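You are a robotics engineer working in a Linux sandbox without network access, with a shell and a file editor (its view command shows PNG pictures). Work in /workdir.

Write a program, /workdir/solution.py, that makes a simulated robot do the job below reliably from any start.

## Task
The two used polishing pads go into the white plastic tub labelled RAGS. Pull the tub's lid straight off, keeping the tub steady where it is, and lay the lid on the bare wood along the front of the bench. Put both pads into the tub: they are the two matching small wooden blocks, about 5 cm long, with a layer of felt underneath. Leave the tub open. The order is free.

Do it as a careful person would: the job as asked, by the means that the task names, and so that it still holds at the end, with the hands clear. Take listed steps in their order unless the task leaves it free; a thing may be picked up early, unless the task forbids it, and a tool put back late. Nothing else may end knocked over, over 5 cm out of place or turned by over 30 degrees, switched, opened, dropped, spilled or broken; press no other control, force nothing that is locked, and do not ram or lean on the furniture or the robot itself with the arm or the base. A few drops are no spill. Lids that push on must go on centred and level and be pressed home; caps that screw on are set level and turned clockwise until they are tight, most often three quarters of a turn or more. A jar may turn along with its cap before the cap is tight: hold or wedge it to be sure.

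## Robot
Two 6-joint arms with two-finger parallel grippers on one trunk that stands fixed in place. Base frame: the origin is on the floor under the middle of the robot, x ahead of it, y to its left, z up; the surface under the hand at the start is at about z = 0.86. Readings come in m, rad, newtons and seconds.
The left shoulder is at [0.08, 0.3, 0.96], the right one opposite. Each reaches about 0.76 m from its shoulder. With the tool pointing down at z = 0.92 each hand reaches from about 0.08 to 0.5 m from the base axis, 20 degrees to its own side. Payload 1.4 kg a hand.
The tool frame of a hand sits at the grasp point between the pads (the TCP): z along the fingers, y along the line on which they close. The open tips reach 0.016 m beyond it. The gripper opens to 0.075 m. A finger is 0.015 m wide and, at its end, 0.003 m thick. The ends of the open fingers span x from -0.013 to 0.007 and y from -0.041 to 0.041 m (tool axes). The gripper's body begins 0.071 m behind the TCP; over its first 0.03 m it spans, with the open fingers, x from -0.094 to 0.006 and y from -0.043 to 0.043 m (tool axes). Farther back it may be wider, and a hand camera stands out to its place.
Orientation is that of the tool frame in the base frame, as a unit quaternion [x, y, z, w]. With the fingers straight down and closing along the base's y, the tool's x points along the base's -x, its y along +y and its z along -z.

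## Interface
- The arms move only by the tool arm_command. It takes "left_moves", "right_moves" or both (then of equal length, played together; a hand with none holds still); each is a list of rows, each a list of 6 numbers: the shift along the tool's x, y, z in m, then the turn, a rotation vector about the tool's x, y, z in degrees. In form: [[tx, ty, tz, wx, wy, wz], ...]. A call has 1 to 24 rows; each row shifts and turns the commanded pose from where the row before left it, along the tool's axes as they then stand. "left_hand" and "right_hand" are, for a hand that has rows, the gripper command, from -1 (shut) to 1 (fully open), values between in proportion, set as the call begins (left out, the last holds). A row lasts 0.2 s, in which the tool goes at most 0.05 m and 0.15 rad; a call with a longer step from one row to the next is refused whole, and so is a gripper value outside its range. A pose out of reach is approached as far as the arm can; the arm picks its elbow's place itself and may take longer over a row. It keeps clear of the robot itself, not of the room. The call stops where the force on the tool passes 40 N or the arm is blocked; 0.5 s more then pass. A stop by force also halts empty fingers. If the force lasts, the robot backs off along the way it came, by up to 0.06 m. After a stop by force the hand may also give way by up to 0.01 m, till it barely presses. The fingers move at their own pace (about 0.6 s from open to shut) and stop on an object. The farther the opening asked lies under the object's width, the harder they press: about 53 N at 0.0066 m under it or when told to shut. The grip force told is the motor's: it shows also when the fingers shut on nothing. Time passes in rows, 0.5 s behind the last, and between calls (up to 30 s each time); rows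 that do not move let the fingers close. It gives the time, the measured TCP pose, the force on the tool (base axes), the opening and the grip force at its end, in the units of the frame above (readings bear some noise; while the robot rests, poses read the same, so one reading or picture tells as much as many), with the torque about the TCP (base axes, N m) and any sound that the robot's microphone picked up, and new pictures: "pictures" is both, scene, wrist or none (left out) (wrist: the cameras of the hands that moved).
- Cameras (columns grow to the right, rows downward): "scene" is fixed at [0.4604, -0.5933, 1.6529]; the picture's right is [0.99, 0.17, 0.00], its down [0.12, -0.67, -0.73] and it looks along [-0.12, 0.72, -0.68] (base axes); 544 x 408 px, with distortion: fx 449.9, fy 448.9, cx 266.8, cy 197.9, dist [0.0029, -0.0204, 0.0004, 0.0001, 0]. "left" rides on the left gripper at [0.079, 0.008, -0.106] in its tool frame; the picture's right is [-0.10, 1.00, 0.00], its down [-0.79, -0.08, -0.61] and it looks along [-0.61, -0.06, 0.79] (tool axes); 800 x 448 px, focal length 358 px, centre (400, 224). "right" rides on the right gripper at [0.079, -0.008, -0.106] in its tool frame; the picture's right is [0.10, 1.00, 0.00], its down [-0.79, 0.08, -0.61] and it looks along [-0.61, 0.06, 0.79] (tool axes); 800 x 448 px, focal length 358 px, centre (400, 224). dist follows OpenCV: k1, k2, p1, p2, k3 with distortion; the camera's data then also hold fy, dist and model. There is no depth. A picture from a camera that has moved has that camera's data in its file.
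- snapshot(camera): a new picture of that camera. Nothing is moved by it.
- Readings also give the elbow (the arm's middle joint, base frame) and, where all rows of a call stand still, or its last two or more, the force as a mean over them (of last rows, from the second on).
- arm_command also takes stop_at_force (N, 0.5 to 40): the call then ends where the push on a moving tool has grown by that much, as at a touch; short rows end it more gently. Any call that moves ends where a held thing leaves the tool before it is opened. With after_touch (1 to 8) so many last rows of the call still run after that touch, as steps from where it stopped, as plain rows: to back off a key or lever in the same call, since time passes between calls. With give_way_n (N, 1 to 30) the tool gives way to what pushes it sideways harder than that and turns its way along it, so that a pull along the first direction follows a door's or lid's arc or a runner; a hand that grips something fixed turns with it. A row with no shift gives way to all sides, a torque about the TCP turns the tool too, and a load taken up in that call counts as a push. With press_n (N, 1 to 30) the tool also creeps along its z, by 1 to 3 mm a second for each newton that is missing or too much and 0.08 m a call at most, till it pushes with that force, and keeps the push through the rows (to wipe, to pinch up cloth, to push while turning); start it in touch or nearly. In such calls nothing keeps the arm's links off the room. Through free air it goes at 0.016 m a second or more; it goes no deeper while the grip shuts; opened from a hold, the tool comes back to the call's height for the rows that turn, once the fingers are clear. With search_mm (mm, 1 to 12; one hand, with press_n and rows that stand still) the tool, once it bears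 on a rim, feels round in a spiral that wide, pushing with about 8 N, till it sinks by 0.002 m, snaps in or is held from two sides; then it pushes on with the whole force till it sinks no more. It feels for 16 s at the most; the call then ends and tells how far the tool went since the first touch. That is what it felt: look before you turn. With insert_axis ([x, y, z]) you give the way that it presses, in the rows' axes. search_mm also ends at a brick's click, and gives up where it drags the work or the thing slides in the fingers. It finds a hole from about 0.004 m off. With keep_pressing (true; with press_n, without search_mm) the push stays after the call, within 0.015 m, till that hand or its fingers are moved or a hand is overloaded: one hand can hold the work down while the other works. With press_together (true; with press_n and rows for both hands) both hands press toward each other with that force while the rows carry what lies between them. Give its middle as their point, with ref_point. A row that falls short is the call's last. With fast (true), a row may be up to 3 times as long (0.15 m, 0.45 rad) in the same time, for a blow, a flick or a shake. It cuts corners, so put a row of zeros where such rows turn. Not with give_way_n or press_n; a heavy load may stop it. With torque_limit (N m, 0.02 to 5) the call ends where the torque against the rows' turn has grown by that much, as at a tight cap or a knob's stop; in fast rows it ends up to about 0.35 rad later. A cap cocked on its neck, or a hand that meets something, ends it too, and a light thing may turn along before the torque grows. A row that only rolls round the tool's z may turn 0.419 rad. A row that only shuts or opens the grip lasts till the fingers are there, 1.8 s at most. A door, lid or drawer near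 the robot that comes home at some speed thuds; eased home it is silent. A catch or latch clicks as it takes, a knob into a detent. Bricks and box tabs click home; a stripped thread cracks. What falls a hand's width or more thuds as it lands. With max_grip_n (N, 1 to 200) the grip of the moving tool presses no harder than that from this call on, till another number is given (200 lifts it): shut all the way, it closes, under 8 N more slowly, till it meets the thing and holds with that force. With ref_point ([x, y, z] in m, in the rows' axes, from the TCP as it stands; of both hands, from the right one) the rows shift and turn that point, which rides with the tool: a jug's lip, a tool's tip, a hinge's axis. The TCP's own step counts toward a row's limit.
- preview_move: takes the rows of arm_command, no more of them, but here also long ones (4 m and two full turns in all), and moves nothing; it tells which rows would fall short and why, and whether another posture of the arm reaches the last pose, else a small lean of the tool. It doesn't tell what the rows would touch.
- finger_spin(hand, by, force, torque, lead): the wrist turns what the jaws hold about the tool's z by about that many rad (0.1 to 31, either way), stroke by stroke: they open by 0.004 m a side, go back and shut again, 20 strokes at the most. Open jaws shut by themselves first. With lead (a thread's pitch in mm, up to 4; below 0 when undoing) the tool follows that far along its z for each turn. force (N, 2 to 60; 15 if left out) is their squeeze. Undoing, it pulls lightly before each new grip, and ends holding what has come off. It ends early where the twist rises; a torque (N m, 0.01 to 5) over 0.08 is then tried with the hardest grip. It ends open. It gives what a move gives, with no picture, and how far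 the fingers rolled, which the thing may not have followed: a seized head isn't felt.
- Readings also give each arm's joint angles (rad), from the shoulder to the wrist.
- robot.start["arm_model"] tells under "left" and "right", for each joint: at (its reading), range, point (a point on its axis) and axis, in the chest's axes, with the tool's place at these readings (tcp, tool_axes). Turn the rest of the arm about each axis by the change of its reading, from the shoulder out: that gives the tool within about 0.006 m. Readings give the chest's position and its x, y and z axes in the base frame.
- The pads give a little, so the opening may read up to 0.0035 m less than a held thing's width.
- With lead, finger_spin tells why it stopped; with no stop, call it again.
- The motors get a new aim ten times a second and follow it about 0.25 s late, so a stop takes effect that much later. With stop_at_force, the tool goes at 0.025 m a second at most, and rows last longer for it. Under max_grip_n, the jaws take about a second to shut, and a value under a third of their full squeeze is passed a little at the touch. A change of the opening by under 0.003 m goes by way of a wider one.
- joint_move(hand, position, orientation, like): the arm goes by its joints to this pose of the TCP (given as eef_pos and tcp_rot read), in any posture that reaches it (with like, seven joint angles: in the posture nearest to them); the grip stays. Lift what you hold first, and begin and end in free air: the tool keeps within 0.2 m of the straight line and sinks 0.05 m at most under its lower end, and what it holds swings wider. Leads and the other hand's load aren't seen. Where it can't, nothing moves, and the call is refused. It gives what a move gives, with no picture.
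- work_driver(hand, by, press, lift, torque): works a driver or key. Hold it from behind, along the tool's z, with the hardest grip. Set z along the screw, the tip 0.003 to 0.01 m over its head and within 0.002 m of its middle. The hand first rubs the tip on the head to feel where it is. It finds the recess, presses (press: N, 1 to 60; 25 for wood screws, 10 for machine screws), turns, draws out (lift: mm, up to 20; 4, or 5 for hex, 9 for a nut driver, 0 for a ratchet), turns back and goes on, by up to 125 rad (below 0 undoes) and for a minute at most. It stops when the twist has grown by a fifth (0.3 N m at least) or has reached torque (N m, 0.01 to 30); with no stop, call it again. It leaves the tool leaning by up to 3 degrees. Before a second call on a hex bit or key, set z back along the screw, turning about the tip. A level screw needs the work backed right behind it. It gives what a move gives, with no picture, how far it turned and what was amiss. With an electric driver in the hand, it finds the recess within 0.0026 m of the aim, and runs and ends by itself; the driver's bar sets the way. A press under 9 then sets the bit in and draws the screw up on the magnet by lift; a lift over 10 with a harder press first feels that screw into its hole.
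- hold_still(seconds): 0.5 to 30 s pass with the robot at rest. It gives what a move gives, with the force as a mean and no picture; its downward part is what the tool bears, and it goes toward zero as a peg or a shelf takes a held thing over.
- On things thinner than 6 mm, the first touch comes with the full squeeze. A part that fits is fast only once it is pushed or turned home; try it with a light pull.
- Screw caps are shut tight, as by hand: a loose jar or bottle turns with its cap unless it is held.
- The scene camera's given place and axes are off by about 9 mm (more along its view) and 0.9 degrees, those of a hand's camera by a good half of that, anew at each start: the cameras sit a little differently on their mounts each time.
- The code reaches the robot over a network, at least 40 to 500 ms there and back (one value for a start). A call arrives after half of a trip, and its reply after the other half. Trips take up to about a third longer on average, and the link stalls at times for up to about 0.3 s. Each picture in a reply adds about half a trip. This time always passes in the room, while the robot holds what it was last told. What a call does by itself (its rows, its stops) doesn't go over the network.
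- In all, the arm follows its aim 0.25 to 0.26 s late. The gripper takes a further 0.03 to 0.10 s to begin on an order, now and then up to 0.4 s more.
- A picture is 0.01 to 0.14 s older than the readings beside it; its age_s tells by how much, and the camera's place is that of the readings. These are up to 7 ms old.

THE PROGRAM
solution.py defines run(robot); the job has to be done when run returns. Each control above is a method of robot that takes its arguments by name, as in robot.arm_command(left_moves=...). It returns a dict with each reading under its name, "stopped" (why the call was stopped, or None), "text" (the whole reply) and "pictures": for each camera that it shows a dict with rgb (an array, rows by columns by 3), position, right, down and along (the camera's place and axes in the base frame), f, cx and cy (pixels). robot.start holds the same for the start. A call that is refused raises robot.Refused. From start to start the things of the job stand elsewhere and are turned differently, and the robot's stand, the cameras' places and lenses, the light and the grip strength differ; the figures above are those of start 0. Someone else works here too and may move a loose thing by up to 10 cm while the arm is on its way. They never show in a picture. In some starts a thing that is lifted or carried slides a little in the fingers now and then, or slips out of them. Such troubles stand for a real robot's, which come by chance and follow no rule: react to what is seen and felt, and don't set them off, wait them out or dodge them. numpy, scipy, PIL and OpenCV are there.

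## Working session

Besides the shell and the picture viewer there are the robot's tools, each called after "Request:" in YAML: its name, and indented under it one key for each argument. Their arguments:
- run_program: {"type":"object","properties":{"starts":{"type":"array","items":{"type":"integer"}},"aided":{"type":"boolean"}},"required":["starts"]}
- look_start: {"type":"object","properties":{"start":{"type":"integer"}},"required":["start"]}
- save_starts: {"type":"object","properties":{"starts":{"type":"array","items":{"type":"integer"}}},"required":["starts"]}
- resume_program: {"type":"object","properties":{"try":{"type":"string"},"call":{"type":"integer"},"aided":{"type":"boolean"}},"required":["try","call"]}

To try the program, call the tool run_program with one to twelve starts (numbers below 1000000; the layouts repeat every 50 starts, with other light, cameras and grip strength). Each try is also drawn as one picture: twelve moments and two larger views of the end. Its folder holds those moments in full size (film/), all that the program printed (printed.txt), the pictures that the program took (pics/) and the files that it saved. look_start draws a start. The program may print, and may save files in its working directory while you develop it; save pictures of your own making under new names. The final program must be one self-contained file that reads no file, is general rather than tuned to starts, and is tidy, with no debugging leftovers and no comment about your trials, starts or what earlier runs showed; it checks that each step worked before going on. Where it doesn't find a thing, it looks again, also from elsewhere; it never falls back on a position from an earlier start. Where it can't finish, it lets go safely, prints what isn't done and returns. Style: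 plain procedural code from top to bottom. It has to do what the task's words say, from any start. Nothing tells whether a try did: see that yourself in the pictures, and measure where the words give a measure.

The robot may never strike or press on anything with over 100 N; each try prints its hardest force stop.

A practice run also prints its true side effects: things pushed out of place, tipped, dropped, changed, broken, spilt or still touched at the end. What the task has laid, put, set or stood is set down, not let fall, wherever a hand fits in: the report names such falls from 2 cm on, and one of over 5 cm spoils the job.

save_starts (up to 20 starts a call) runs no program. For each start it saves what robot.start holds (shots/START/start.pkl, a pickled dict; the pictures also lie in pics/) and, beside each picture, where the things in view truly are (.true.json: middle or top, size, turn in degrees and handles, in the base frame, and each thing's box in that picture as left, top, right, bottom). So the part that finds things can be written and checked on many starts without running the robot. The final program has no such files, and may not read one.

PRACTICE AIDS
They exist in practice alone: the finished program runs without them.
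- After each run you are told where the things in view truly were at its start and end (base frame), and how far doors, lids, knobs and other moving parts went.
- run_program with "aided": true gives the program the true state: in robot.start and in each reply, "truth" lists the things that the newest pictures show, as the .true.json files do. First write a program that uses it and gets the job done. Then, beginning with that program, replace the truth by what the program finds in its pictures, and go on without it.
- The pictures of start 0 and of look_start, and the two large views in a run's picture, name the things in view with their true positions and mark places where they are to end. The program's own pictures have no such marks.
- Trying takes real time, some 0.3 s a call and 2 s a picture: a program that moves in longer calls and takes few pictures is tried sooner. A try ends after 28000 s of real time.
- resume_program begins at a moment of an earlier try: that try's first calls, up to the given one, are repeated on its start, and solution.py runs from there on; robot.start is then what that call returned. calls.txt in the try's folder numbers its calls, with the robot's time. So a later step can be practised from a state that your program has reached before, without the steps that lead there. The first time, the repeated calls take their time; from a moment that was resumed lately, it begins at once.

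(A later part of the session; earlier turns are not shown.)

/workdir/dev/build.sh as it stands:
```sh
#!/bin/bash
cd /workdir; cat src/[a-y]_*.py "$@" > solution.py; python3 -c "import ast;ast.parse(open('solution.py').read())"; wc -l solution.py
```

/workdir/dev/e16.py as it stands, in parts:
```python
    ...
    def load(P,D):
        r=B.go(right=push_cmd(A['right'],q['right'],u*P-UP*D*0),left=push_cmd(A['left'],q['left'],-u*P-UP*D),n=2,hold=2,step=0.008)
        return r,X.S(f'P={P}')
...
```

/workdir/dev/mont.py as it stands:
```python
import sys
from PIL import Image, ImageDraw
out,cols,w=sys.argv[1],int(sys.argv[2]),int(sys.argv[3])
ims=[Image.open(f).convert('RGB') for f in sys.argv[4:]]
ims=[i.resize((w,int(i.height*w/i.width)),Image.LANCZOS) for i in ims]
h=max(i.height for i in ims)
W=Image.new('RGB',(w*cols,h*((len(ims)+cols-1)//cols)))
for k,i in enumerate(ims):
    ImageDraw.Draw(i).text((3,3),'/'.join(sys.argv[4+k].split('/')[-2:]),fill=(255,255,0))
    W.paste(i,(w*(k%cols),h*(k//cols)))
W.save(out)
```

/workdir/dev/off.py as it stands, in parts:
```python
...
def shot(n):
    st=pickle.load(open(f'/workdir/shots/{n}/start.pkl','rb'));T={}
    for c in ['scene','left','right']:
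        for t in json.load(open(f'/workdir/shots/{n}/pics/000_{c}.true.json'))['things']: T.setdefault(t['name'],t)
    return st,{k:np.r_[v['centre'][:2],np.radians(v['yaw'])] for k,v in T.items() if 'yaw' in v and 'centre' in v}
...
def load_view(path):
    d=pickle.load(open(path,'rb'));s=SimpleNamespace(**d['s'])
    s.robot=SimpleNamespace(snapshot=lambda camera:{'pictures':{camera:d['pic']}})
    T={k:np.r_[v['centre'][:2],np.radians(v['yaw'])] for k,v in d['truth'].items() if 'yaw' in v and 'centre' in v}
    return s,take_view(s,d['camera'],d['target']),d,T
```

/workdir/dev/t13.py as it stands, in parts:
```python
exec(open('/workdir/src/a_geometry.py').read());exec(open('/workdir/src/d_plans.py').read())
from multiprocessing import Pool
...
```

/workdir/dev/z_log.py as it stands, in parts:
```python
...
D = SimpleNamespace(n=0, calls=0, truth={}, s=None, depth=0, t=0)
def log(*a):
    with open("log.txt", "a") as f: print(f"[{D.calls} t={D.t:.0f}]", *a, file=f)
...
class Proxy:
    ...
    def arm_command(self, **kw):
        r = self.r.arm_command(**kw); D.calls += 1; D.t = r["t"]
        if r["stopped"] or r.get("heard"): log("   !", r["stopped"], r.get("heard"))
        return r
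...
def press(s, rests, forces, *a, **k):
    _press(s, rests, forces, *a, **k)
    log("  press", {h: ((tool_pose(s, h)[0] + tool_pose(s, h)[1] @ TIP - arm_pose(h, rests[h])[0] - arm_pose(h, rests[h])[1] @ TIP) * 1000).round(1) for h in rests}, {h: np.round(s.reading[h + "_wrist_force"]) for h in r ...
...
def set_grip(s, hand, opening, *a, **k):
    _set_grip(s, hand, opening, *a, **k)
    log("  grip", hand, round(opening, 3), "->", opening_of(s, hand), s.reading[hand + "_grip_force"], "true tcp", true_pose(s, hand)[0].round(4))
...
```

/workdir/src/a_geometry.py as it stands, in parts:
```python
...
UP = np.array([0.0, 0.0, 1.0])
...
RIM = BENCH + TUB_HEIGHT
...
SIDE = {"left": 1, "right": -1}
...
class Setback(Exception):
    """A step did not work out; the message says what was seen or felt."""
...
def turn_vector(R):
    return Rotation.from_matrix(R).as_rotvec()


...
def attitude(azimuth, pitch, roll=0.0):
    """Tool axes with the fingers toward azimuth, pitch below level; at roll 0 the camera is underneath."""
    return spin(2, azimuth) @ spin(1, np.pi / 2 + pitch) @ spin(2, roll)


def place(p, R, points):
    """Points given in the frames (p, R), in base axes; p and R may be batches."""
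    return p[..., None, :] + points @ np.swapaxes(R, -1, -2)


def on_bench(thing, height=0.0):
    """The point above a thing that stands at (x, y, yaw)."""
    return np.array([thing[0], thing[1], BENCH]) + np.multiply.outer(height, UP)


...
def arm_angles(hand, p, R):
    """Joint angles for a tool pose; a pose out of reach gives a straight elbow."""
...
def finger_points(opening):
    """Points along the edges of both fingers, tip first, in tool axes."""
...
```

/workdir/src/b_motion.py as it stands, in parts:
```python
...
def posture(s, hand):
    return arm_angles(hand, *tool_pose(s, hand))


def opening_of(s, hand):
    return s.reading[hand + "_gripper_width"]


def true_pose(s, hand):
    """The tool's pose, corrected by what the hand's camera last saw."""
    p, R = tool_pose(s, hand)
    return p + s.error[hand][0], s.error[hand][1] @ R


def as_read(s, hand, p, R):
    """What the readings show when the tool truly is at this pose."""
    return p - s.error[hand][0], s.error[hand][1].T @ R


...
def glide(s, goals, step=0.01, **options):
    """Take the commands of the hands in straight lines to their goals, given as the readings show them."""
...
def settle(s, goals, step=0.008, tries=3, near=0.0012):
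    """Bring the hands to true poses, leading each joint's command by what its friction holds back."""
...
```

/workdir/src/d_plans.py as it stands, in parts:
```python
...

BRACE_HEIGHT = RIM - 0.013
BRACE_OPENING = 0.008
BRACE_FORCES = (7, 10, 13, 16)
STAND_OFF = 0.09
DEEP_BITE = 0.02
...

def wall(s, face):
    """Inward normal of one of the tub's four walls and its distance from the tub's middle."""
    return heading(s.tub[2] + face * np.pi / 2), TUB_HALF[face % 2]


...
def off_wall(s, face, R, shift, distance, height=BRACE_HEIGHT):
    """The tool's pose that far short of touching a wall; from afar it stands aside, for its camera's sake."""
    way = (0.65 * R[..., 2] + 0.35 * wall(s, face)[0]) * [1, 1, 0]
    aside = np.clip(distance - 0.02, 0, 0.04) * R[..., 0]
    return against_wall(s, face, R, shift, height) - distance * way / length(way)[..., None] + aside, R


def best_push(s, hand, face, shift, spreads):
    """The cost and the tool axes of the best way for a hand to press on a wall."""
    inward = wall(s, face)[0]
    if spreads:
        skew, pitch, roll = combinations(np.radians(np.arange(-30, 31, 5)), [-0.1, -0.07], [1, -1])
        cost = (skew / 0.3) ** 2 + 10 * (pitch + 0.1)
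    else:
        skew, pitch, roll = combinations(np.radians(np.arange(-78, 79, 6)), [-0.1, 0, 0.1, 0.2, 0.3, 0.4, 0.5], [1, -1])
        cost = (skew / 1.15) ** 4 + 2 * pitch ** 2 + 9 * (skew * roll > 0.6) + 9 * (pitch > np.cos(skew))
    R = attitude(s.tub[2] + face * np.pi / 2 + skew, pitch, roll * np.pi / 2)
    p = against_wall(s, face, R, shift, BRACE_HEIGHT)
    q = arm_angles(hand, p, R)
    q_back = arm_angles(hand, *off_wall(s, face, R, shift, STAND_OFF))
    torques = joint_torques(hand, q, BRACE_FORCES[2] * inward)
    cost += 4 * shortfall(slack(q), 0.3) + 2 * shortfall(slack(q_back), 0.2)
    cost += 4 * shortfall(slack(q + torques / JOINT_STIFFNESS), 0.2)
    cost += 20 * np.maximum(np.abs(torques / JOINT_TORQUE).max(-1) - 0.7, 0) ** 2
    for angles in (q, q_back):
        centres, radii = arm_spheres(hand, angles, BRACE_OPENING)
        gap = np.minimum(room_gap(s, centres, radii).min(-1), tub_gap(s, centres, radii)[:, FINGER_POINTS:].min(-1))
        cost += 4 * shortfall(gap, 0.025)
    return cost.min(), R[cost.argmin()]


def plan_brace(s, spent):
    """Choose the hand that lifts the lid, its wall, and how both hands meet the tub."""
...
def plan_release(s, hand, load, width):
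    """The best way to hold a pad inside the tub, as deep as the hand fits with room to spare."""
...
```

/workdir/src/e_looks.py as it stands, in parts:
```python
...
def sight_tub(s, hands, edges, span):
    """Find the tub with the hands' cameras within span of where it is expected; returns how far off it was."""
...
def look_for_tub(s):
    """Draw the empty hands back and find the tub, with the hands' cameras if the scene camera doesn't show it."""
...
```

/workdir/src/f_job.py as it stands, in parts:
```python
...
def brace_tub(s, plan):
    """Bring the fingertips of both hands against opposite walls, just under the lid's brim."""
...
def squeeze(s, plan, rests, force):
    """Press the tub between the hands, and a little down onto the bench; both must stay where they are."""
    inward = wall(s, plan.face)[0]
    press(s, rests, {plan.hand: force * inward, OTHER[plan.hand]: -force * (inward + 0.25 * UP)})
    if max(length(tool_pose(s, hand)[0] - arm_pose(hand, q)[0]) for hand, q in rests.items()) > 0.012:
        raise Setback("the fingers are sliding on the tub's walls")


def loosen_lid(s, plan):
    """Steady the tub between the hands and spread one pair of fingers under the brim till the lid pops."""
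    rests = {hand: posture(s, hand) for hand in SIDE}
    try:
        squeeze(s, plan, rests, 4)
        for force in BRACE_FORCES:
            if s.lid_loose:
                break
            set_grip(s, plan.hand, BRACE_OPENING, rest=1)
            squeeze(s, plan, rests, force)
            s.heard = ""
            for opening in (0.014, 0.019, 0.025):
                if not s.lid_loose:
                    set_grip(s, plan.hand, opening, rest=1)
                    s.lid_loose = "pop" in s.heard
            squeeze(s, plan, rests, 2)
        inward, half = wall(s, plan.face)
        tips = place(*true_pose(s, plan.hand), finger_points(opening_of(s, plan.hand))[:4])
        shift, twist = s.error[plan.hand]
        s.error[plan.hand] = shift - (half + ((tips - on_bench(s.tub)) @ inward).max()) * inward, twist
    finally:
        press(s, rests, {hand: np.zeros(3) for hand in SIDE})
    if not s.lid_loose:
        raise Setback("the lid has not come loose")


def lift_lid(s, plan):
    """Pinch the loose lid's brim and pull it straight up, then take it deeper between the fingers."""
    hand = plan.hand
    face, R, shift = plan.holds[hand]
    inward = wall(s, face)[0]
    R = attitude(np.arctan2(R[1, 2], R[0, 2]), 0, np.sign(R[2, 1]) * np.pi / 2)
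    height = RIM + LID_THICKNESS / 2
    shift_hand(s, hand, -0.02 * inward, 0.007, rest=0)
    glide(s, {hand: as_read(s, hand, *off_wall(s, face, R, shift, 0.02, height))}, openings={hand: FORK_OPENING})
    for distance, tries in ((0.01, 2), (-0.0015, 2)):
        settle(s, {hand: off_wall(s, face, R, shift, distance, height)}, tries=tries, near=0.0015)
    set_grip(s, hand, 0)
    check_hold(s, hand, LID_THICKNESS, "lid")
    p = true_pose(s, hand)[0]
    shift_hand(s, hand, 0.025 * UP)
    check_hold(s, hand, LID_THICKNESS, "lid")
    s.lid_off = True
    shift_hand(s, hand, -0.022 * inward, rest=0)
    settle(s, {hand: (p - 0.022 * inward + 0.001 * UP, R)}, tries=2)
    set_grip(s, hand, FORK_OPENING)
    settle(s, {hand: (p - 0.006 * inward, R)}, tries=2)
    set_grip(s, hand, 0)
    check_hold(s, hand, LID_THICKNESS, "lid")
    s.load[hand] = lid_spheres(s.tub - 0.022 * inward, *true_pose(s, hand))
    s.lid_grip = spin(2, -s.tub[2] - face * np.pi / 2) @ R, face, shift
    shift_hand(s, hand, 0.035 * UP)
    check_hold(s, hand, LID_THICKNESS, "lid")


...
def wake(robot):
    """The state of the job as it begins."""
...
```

Request:
resume_program:
  try: "029_start6"
  call: 23
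  aided: true

```text
start 6: the program ran to its end; ended at 49 s after 11 calls; force stops 0; side effects: rag tub is still touched; rag tub/cap is still touched; picture: runs/030_start6/film.png
truly, at the start (base frame, m): white tub middle [0.546, -0.062, 0.935], turned 10.0 degrees; felt oil pad middle [0.52, -0.186, 0.874], turned -160.0 degrees; felt wax pad middle [0.413, -0.148, 0.874], turned 69.0 degrees; white tub lid middle [0.546, -0.062, 1.014], turned 10.0 degrees; second new fret middle [0.701, 0.415, 0.894], slid to 0.0 (shut 0.0, open 0.002); sanding block middle [0.715, 0.22, 0.878], turned -2.0 degrees; steel screw dish middle [0.695, -0.165, 0.872], turned -90.0 degrees; oil dish middle [0.695, 0.13, 0.874], turned -90.0 degrees; practice fingerboard middle [0.745, 0.415, 0.875], turned -90.0 degrees; fret hammer middle [0.775, 0.325, 0.87], turned 0.0 degrees; bone nut blank middle [0.735, 0.045, 0.866], turned -82.0 degrees; D tuning key middle [0.799, 0.115, 0.905], turned to -0.0 degrees (shut 0.0, open 360.0)
truly, at the end (base frame, m): white tub middle [0.548, -0.062, 0.935], turned 13.0 degrees; felt oil pad middle [0.52, -0.186, 0.874], turned -160.0 degrees; felt wax pad middle [0.413, -0.148, 0.874], turned 69.0 degrees; white tub lid middle [0.548, -0.062, 1.015], turned 13.0 degrees; pickup screw middle [0.688, -0.165, 0.869], turned -77.0 degrees; steel screw dish middle [0.695, -0.165, 0.872], turned -90.0 degrees; pickup screw middle [0.699, -0.168, 0.869], turned -109.0 degrees; oil dish middle [0.695, 0.13, 0.874], turned -90.0 degrees; bone nut blank middle [0.735, 0.045, 0.866], turned -82.0 degrees; old toothbrush middle [0.765, -0.17, 0.871], turned -88.0 degrees; low E tuning key middle [0.799, 0.045,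 0.922], turned to -0.0 degrees (shut 0.0, open 360.0); A tuning key middle [0.799, 0.08, 0.914], turned to -0.0 degrees (shut 0.0, open 360.0); D tuning key middle [0.799, 0.115, 0.905], turned to -0.0 degrees (shut 0.0, open 360.0); sanding block middle [0.715, 0.22, 0.878], turned -2.0 degrees; cork neck rest middle [0.849, -0.075, 0.905], turned -90.0 degrees; high E tuning key middle [0.899, 0.045, 0.922], turned to 0.0 degrees (shut 0.0, open 360.0)
truly, parts that move: second new fret slides from 0 (shut) to 2 (open) mm: 0 at the start, 0 to 0 on the way, 0 at the end; D tuning key turns from 0 (shut) to 360 (open) degrees: -0 at the start, -0 to -0 on the way, -0 at the end; low E tuning key turns from 0 (shut) to 360 (open) degrees: -0 at the start, -0 to -0 on the way, -0 at the end; A tuning key turns from 0 (shut) to 360 (open) degrees: -0 at the start, -0 to -0 on the way, -0 at the end; high E tuning key turns from 0 (shut) to 360 (open) degrees: 0 at the start, 0 to 0 on the way, 0 at the end
0.014 0.0146 0.0 [-1.1, 5.8, -1.6] None
0.019 0.0183 0.0 [-0.1, 5.8, -0.6] pop
0.025 0.0253 0.1 [-1.3, 6.1, -0.6] None
```

```bash
cd /workdir/runs/030_start6; python3 ../../dev/mont.py /workdir/m.png 2 800 peek_left0.png peek_left1.png peek_left2.png peek_left3.png; cat calls.txt | tail -12
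```

```text
23 42.5 s arm_command
24 42.7 s snapshot
25 43.1 s snapshot
26 44.5 s arm_command
27 44.6 s snapshot
28 45.0 s snapshot
29 46.5 s arm_command
30 46.6 s snapshot
31 47.0 s snapshot
32 48.4 s arm_command
33 48.5 s snapshot
34 48.9 s snapshot
```

View /workdir/m.png

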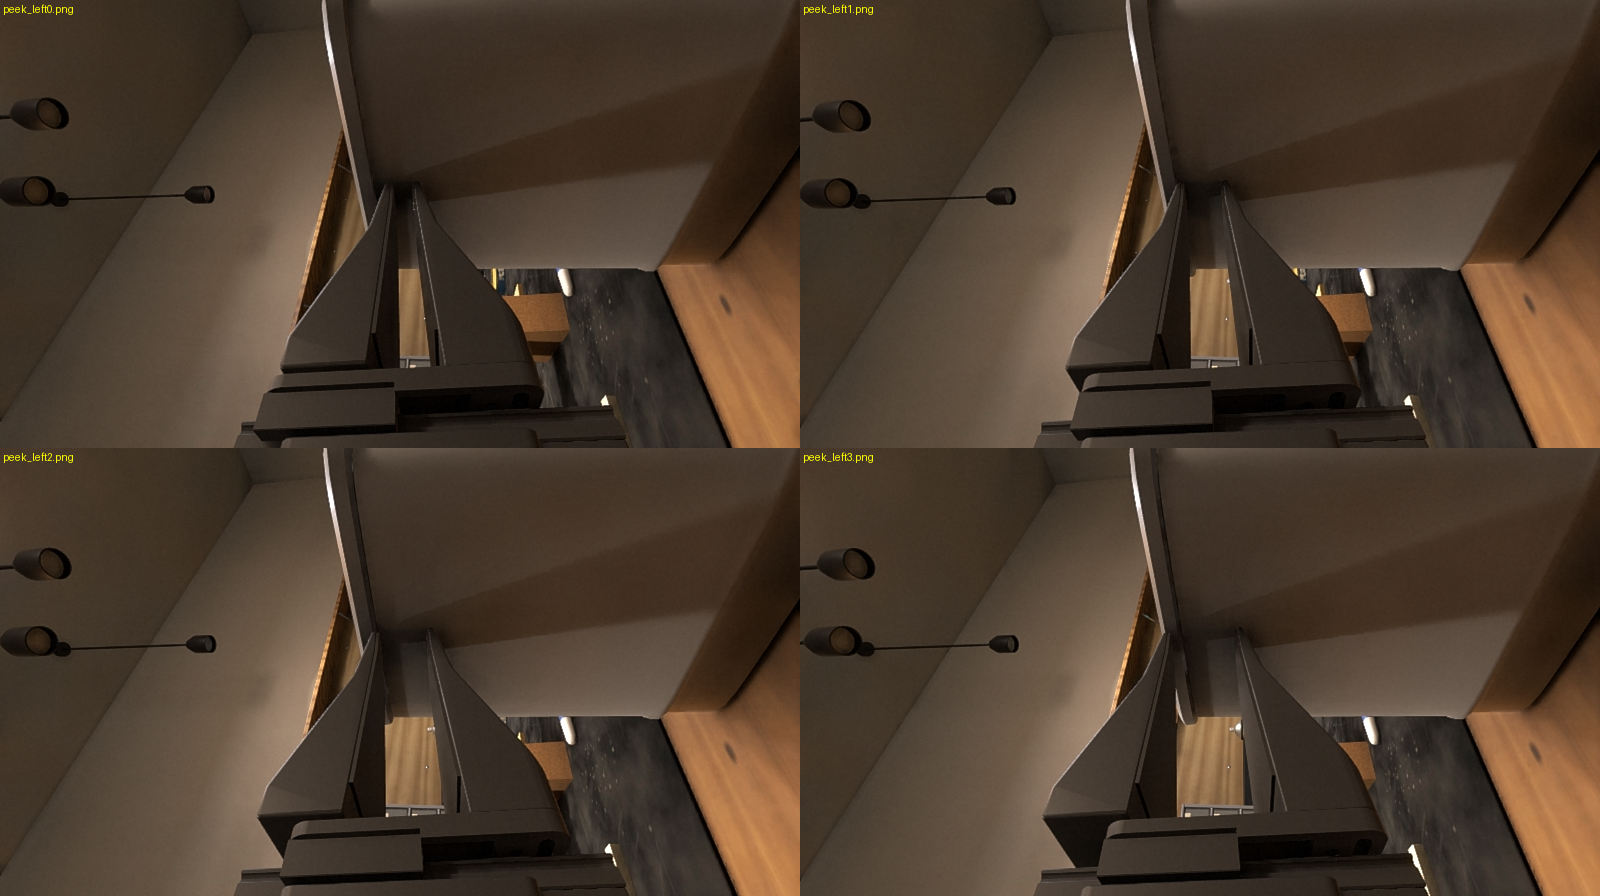

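```bash
cd /workdir; cat > dev/z_peek.py <<'EOF'


# ======== peek add-on: resume and take pictures
def run(robot):
    print(robot.start["text"][:900])
    r = robot.arm_command(right_moves=[[0.0] * 6] * 4, right_hand=2 * 0.044 / 0.075 - 1)
    print(r["text"][:400], r["right_joint angles"], r["right_eef_pos"])
    print(arm_angles("right", np.array(r["right_eef_pos"]), Rotation.from_quat(r["right_tcp_rot"]).as_matrix()))
EOF
dev/build.sh dev/z_peek.py; sed -n 84,92p runs/029_start2/calls.txt
```

```text
1282 solution.py
84 158.1 s snapshot
85 161.6 s arm_command
86 161.9 s snapshot
87 165.5 s arm_command
88 166.8 s arm_command
89 168.0 s arm_command
90 170.2 s arm_command
91 171.8 s arm_command
92 172.0 s snapshot
```

Request:
resume_program:
  try: "029_start2"
  call: 90
  aided: true

```text
start 2: the program ran to its end; ended at 172 s after 1 calls; force stops 0; side effects: none; picture: runs/031_start2/film.png
truly, at the start (base frame, m): white tub middle [0.565, 0.066, 0.935], turned 94.0 degrees; bench front strip top [0.505, -0.7, 0.86], turned -90.0 degrees; felt oil pad middle [0.597, -0.25, 0.874], turned -179.0 degrees; felt wax pad middle [0.414, -0.122, 0.874], turned -165.0 degrees; first new fret middle [0.667, 0.415, 0.894], slid to 0.0 (shut 0.0, open 0.002); guitar bridge middle [0.695, -0.265, 0.869], turned -10.0 degrees; white tub lid middle [0.565, 0.066, 1.014], turned 94.0 degrees; second new fret middle [0.701, 0.415, 0.894], slid to 0.0 (shut 0.0, open 0.002); sanding block middle [0.715, 0.22, 0.878], turned -2.0 degrees; steel screw dish middle [0.695, -0.165, 0.872], turned -90.0 degrees; oil dish middle [0.695, 0.13, 0.874], turned -90.0 degrees; third new fret middle [0.733, 0.415, 0.894], slid to 0.0 (shut 0.0, open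 0.002); green buffing compound bar middle [0.753, -0.318, 0.871], turned -84.0 degrees; practice fingerboard middle [0.745, 0.415, 0.875], turned -90.0 degrees; old toothbrush middle [0.765, -0.17, 0.871], turned -88.0 degrees; fret hammer middle [0.775, 0.325, 0.87], turned 0.0 degrees
truly, at the end (base frame, m): white tub middle [0.569, 0.069, 0.935], turned 93.0 degrees; bench front strip top [0.505, -0.7, 0.86], turned -90.0 degrees; felt oil pad middle [0.569, 0.046, 0.878], turned -110.0 degrees; felt wax pad middle [0.476, -0.198, 0.874], turned -164.0 degrees; oil dish middle [0.695, 0.13, 0.874], turned -90.0 degrees; bone nut blank middle [0.735, 0.045, 0.866], turned -82.0 degrees; low E tuning key middle [0.799, 0.045, 0.922], turned to -0.0 degrees (shut 0.0, open 360.0); A tuning key middle [0.799, 0.08, 0.914], turned to -0.0 degrees (shut 0.0, open 360.0); sanding block middle [0.715, 0.22, 0.878], turned -2.0 degrees; D tuning key middle [0.799, 0.115, 0.905], turned to -0.0 degrees (shut 0.0, open 360.0); white tub lid middle [0.513, 0.294, 0.863], turned 48.0 degrees; steel screw dish middle [0.695, -0.165, 0.872], turned -90.0 degrees; old toothbrush middle [0.765, -0.17, 0.871], turned -88.0 degrees; cork neck rest middle [0.849, -0.075, 0.905], turned -90.0 degrees; high E tuning key middle [0.899, 0.045, 0.922], turned to 0.0 degrees (shut 0.0, open 360.0); B tuning key middle [0.899, 0.08, 0.914], turned to 0.0 degrees (shut 0.0, open 360.0)
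truly, parts that move: first new fret slides from 0 (shut) to 2 (open) mm: 0 at the start, 0 to 0 on the way, 0 at the end; second new fret slides from 0 (shut) to 2 (open) mm: 0 at the start, 0 to 0 on the way, 0 at the end; third new fret slides from 0 (shut) to 2 (open) mm: 0 at the start, 0 to 0 on the way, 0 at the end; low E tuning key turns from 0 (shut) to 360 (open) degrees: -0 at the start, -0 to -0 on the way, -0 at the end; A tuning key turns from 0 (shut) to 360 (open) degrees: -0 at the start, -0 to -0 on the way, -0 at the end; D tuning key turns from 0 (shut) to 360 (open) degrees: -0 at the start, -0 to -0 on the way, -0 at the end; high E tuning key turns from 0 (shut) to 360 (open) degrees: 0 at the start, 0 to 0 on the way, 0 at the end; B tuning key turns from 0 (shut) to 360 (open) degrees: 0 at the start, 0 to 0 on the way, 0 at the end
t: 170.2
left_eef_pos: [0.2504, 0.4302, 1.0619]
left_tcp_rot: [-0.228, 0.922, 0.073, 0.305]
left_wrist_force: [-0.1, -0.4, -1.5]
left_torque: [0.03, -0.07, -0.04]
left_gripper_width: 0.0082
left_grip_force: 0.0
left_joint angles: [-0.646, -0.518, 0.0, 1.955, 1.073, 1.471, -0.127]
left_elbow: [-0.0291, 0.233, 1.1891]
right_eef_pos: [0.568, 0.0484, 1.0192]
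right_tcp_rot: [-0.439, 0.751, 0.263, 0.417]
right_wrist_force: [-6.6, -1.7, -5.0]
right_torque: [0.03, -0.01, 0.01]
right_gripper_width: 0.0312
right_grip_force: 58.2
right_joint angles: [0.489, 0.777, 0.0, 0.885, 0.541, 1.063, -0.307]
right_elbow: [0.2411, -0.204, 1.148]
right joints allow a turn about the tool's z of: [2.269, -1.745]
chest position: [0.0001, 0.0001, 0.96]
chest axes: [[1.0, 0.0, 0.0], [0.0, 1.0, 0.0], [0.0, 0.0, 1.0]]
t: 171.8
left_eef_pos: [0.2504, 0.4302, 1.062]
left_tcp_rot: [-0.228, 0.922, 0.073, 0.305]
left_wrist_force: [0.6, -1.1, -1.0]
left_mean force: [0.51, -0.31, -0.54]
left_torque: [0.02, -0.03, -0.03]
left_gripper_width: 0.0082
left_grip_force: 0.0
left_joint angles: [-0.646, -0.518, 0.0, 1.955, 1.073, 1.471, -0.127]
left_elbow: [-0.0291, 0.233, 1.1891]
right_eef_pos: [0.5674, 0.0488, 1.0203]
right_ [0.49, 0.777, 0.0, 0.88, 0.546, 1.063, -0.307] [0.5674, 0.0488, 1.0203]
[ 0.48942341  0.77671634  0.87893766  0.54637917 -0.50853675 -0.30815511]
```

```bash
cd /workdir; cat > dev/z_peek.py <<'EOF'


# ======== peek add-on: resume and take pictures
def run(robot):
    r = robot.arm_command(right_moves=[[0.0] * 6] * 4, right_hand=2 * 0.0440 / 0.075 - 1)
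    print(r["text"][-500:], r.keys())
EOF
dev/build.sh dev/z_peek.py; grep -rl "out of reach" runs/*/printed.txt runs/*/log.txt dev/*.py 2>/dev/null | head -20; grep -rh "out of reach" runs/0[01]*/printed.txt runs/02[0-6]*/*.txt | cut -c1-400 | head -8; ls runs/029_start2 | head -60 | tr '\n' ' '
```

```text
1280 solution.py
runs/003_start0/printed.txt
runs/026_start0/printed.txt
runs/029_start2/printed.txt
runs/026_start0/log.txt
runs/029_start2/log.txt
dev/ex.py
right hand out of reach, approached as far as the arm can: row 4 (row 4: joint 4 at its end (1 is at the shoulder); short by 0.011 m and 0.0 rad)
dict_keys(['stopped', 'text', 't', 'left_eef_pos', 'left_tcp_rot', 'left_wrist_force', 'left_torque', 'left_gripper_width', 'left_grip_force', 'left_joint angles', 'left_elbow', 'right_eef_pos', 'right_tcp_rot', 'right_wrist_force', 'right_torque', 'right_gripper_width', 'right_grip_force', 'right_joint angles', 'right_elbow', 'right hand out of reach, approached as far as the arm can', "left join
[70 t=122]   SETBACK in survey a pose was out of reach
a pose was out of reach
calls.txt film film.png log.txt pics printed.txt s22_loosen_lid.pkl s2_look_for_tub.pkl s30_lift_lid.pkl s46_lay_lid.pkl s57_look_for_tub.pkl s5_look_for_pads.pkl s60_look_for_pads.pkl s62_pick_pad.pkl s70_look_for_tub.pkl s73_look_for_pads.pkl s75_pick_pad.pkl s7_brace_tub.pkl s84_stow_pad.pkl solution.py v01.pkl v02.pkl v03.pkl v03.png v04.pkl v04.png v05.pkl v05.png v06.pkl v06.png v07.pkl v07.png v08.pkl v09.pkl v09.png v10.pkl v10.png v11.pkl v12.pkl v12.png v13.pkl v13.png v14.pkl v14.png 
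```

Request:
resume_program:
  try: "029_start2"
  call: 90

```text
start 2: the program ran to its end; ended at 172 s after 1 calls; force stops 0; side effects: none; picture: runs/032_start2/film.png
truly, at the start (base frame, m): white tub middle [0.565, 0.066, 0.935], turned 94.0 degrees; bench front strip top [0.505, -0.7, 0.86], turned -90.0 degrees; felt oil pad middle [0.597, -0.25, 0.874], turned -179.0 degrees; felt wax pad middle [0.414, -0.122, 0.874], turned -165.0 degrees; first new fret middle [0.667, 0.415, 0.894], slid to 0.0 (shut 0.0, open 0.002); guitar bridge middle [0.695, -0.265, 0.869], turned -10.0 degrees; white tub lid middle [0.565, 0.066, 1.014], turned 94.0 degrees; second new fret middle [0.701, 0.415, 0.894], slid to 0.0 (shut 0.0, open 0.002); sanding block middle [0.715, 0.22, 0.878], turned -2.0 degrees; steel screw dish middle [0.695, -0.165, 0.872], turned -90.0 degrees; oil dish middle [0.695, 0.13, 0.874], turned -90.0 degrees; third new fret middle [0.733, 0.415, 0.894], slid to 0.0 (shut 0.0, open 0.002); green buffing compound bar middle [0.753, -0.318, 0.871], turned -84.0 degrees; practice fingerboard middle [0.745, 0.415, 0.875], turned -90.0 degrees; old toothbrush middle [0.765, -0.17, 0.871], turned -88.0 degrees; fret hammer middle [0.775, 0.325, 0.87], turned 0.0 degrees
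truly, at the end (base frame, m): white tub middle [0.569, 0.069, 0.935], turned 93.0 degrees; bench front strip top [0.505, -0.7, 0.86], turned -90.0 degrees; felt oil pad middle [0.569, 0.046, 0.878], turned -110.0 degrees; felt wax pad middle [0.476, -0.198, 0.874], turned -164.0 degrees; oil dish middle [0.695, 0.13, 0.874], turned -90.0 degrees; bone nut blank middle [0.735, 0.045, 0.866], turned -82.0 degrees; low E tuning key middle [0.799, 0.045, 0.922], turned to -0.0 degrees (shut 0.0, open 360.0); A tuning key middle [0.799, 0.08, 0.914], turned to -0.0 degrees (shut 0.0, open 360.0); sanding block middle [0.715, 0.22, 0.878], turned -2.0 degrees; D tuning key middle [0.799, 0.115, 0.905], turned to -0.0 degrees (shut 0.0, open 360.0); white tub lid middle [0.513, 0.294, 0.863], turned 48.0 degrees; steel screw dish middle [0.695, -0.165, 0.872], turned -90.0 degrees; old toothbrush middle [0.765, -0.17, 0.871], turned -88.0 degrees; cork neck rest middle [0.849, -0.075, 0.905], turned -90.0 degrees; high E tuning key middle [0.899, 0.045, 0.922], turned to 0.0 degrees (shut 0.0, open 360.0); B tuning key middle [0.899, 0.08, 0.914], turned to 0.0 degrees (shut 0.0, open 360.0)
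truly, parts that move: first new fret slides from 0 (shut) to 2 (open) mm: 0 at the start, 0 to 0 on the way, 0 at the end; second new fret slides from 0 (shut) to 2 (open) mm: 0 at the start, 0 to 0 on the way, 0 at the end; third new fret slides from 0 (shut) to 2 (open) mm: 0 at the start, 0 to 0 on the way, 0 at the end; low E tuning key turns from 0 (shut) to 360 (open) degrees: -0 at the start, -0 to -0 on the way, -0 at the end; A tuning key turns from 0 (shut) to 360 (open) degrees: -0 at the start, -0 to -0 on the way, -0 at the end; D tuning key turns from 0 (shut) to 360 (open) degrees: -0 at the start, -0 to -0 on the way, -0 at the end; high E tuning key turns from 0 (shut) to 360 (open) degrees: 0 at the start, 0 to 0 on the way, 0 at the end; B tuning key turns from 0 (shut) to 360 (open) degrees: 0 at the start, 0 to 0 on the way, 0 at the end
, -0.04, -0.02]
right_gripper_width: 0.0442
right_grip_force: 0.0
right_joint angles: [0.49, 0.777, 0.0, 0.88, 0.546, 1.063, -0.307]
right_elbow: [0.2411, -0.204, 1.148]
right hand out of reach, approached as far as the arm can: row 1 (row 1: the arm can't take that pose from this posture; short by 0.0 m and 0.052 rad)
right joints allow a turn about the tool's z of: [2.269, -1.745]
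chest position: [0.0001, 0.0001, 0.96]
chest axes: [[1.0, 0.0, 0.0], [0.0, 1.0, 0.0], [0.0, 0.0, 1.0]]
heard: thud dict_keys(['stopped', 'text', 't', 'left_eef_pos', 'left_tcp_rot', 'left_wrist_force', 'left_mean force', 'left_torque', 'left_gripper_width', 'left_grip_force', 'left_joint angles', 'left_elbow', 'right_eef_pos', 'right_tcp_rot', 'right_wrist_force', 'right_mean force', 'right_torque', 'right_gripper_width', 'right_grip_force', 'right_joint angles', 'right_elbow', 'right hand out of reach, approached as far as the arm can', "right joints allow a turn about the tool's z of", 'chest position', 'chest axes', 'heard', 'pictures'])
```

```bash
cd /workdir; cat > dev/t28.py <<'EOF'
exec(open('/workdir/dev/off.py').read())
s,view,d,T=load_view('runs/029_start2/v14.pkl')
s.robot=SimpleNamespace(snapshot=lambda camera:{'pictures':{camera:d['pic']}})
sight_tub(s,['right'],open_tub_edges,0.036)
r=plan_release(s,'right',s.load['right'],s.pad_width)
print(r.cost,r.p,r.above,s.error['right'][0],turn_vector(s.error['right'][1]))
for p in (r.above,r.p):
    print(arm_angles('right',p,r.R),arm_angles('right',*as_read(s,'right',p,r.R)))
print(Rotation.from_matrix(as_read(s,'right',r.p,r.R)[1]).as_quat(),as_read(s,'right',r.p,r.R)[0])
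lo=[]
for f in glob.glob('runs/02*/[vs]*.pkl'):
    try:
        d=pickle.load(open(f,'rb')); st=d['s'] if isinstance(d,dict) else d[0]
        for h in SIDE: lo.append((st['reading'][h+'_joint angles'][3],round(float(arm_angles(h,*st['aim'][h])[2]),3),f))
    except Exception as e: pass
print(sorted(lo)[:8])
st=shot(0)[0]; print([ (j['range']) for j in st['arm_model']['right']['joints']] if 'joints' in st['arm_model']['right'] else st['arm_model']['right'])
EOF
OMP_NUM_THREADS=1 python3 dev/t28.py
```

```text
0.14675223423229122 [0.566 0.058 1.027] [0.566 0.058 1.074] [-0.006  0.007  0.006] [ 0.022 -0.037 -0.059]
[ 0.518  0.772  0.718  0.627 -0.44  -0.253] [ 0.489  0.941  0.39   0.854 -0.513 -0.308]
[ 0.518  0.71   1.015  0.392 -0.44  -0.253] [ 0.489  0.792  0.861  0.532 -0.513 -0.308]
[-0.441  0.746  0.264  0.423] [0.572 0.052 1.021]
[(0.314, 0.24, 'runs/029_start10/s90_stow_pad.pkl'), (0.333, 0.43, 'runs/029_start10/s111_stow_pad.pkl'), (0.532, 0.478, 'runs/029_start10/s69_look_for_tub.pkl'), (0.55, 0.671, 'runs/029_start2/v14.pkl'), (0.627, 0.608, 'runs/029_start10/v16.pkl'), (0.686, 0.678, 'runs/029_start1/s102_stow_pad.pkl'), (0.691, 0.705, 'runs/027_start3/v19.pkl'), (0.747, 0.745, 'runs/026_start0/v10.pkl')]
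{'at': [0.00436, 0.46548, 0.0, 1.62752, 1.05802, 1.57708, -0.00454], 'range': [[-2.58309, 3.01942], [-1.53589, 2.05949], [0.0, 0.0], [0.03491, 3.05433], [-1.53589, 1.53589], [0.03491, 3.10669], [-2.05949, 2.05949]], 'point': [[0.06, -0.3, -0.0409], [0.08, -0.2999, 0.0], [0.08, -0.2999, 0.0], [0.1985, -0.2994, 0.2359], [0.4408, -0.2983, 0.1657], [0.4796, -0.2982, 0.0913], [0.4397, -0.2986, 0.0564]], 'axis': [[0.0, 0.0, 1.0], [-0.0044, 1.0, 0.0], [0.0, 0.0, 0.0], [-0.0044, 1.0, 0.0], [-0.0044, 1.0, 0.0], [-0.9999, -0.0044, 0.0096], [-0.0095, -0.0064, -0.9999]], 'slides': [False, False, False, False, False, False, False], 'tcp': [0.3945, -0.2998, -0.0742], 'tool_axes': [[-0.9999, -0.0089, 0.0096], [-0.009, 0.9999, -0.0063], [-0.0095, -0.0064, -0.9999]]}
```

```bash
cd /workdir; python3 - <<'EOF'
import re
p='src/d_plans.py'; t=open(p).read()
t=t.replace('''BRACE_HEIGHT = RIM - 0.013
BRACE_OPENING = 0.008
BRACE_FORCES = (7, 10, 13, 16)
''','''BRACE_HEIGHT = RIM - 0.0105
BRACE_OPENING = 0.004
PRISING_TRIES = ((7, -0.06), (10, -0.06), (10, -0.01), (10, -0.12), (13, -0.04), (13, -0.1))
''')
t=t.replace('''[-0.1, -0.07], [1, -1])
        cost = (skew / 0.3) ** 2 + 10 * (pitch + 0.1)''','''PRISING_TRIES[0][1], [1, -1])
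        cost = (skew / 0.3) ** 2''')
t=t.replace("BRACE_FORCES[2] * inward","PRISING_TRIES[-1][0] * inward")
t=t.replace('''def wall(s, face):''','''def repitched(R, pitch):
    """The attitude of a hand that lies on its side, with the fingers at another pitch."""
    return attitude(np.arctan2(R[1, 2], R[0, 2]), pitch, np.sign(R[2, 1]) * np.pi / 2)


def wall(s, face):''')
open(p,'w').write(t)
p='src/f_job.py'; t=open(p).read()
a=t.index('def loosen_lid'); b=t.index('def lift_lid')
t=t[:a]+'''def feel_wall(s, plan, rests):
    """Ease the squeeze to a touch, and correct where the lifting hand is taken to be by the wall that it touches."""
    squeeze(s, plan, rests, 2)
    inward, half = wall(s, plan.face)
    tips = place(*true_pose(s, plan.hand), finger_points(opening_of(s, plan.hand))[:4])
    shift, twist = s.error[plan.hand]
    s.error[plan.hand] = shift - (half + ((tips - on_bench(s.tub)) @ inward).max()) * inward, twist


def loosen_lid(s, plan):
    """Steady the tub between the hands and spread one pair of fingers under the brim till the lid pops.

    The fingers point a little upward, so that the lower one holds the wall down while the upper one lifts.
    """
    hand = plan.hand
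    face, R, shift = plan.holds[hand]
    for attempt, (force, pitch) in enumerate(PRISING_TRIES):
        if attempt:
            glide(s, {hand: as_read(s, hand, *off_wall(s, face, repitched(R, pitch), shift, 0.007))},
                  openings={hand: BRACE_OPENING})
            for distance, tries in ((0.005, 2), (0, 1)):
                settle(s, {hand: off_wall(s, face, repitched(R, pitch), shift, distance)}, tries=tries)
        rests = {side: posture(s, side) for side in SIDE}
        try:
            squeeze(s, plan, rests, 4)
            if not s.lid_loose:
                squeeze(s, plan, rests, force)
            s.heard = ""
            for opening in (0.011, 0.015, 0.02):
                if not s.lid_loose:
                    set_grip(s, hand, opening, rest=1)
                    s.lid_loose = "pop" in s.heard
            feel_wall(s, plan, rests)
        finally:
            press(s, rests, {side: np.zeros(3) for side in SIDE})
        if s.lid_loose:
            return
    raise Setback("the lid has not come loose")


'''+t[b:]
t=t.replace("    R = attitude(np.arctan2(R[1, 2], R[0, 2]), 0, np.sign(R[2, 1]) * np.pi / 2)\n","    R = repitched(R, 0)\n")
open(p,'w').write(t)
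EOF
cat > dev/z_exp2.py <<'EOF'


# ======== experiment: pitch window
PRISING_TRIES = tuple((8, p) for p in LADDER)
def _run(robot):
    s = wake(robot)
    glide(s, {hand: (s.aim[hand][0] + 0.025 * UP, s.aim[hand][1]) for hand in SIDE}, rest=0)
    look_for_tub(s)
    plan = plan_brace(s, s.spent)
    brace_tub(s, plan)
    loosen_lid(s, plan)
_repitched = repitched
def repitched(R, pitch):
    if getattr(D, "pitch", None) != pitch: log("  PITCH", pitch)
    D.pitch = pitch
    return _repitched(R, pitch)
EOF
echo 'LADDER = (-0.2, -0.17, -0.14, -0.11, -0.08, -0.05, -0.02, 0.01, 0.04)' > dev/ladder.py
dev/build.sh dev/z_log.py dev/ladder.py dev/z_exp2.py
```

```text
1409 solution.py
```

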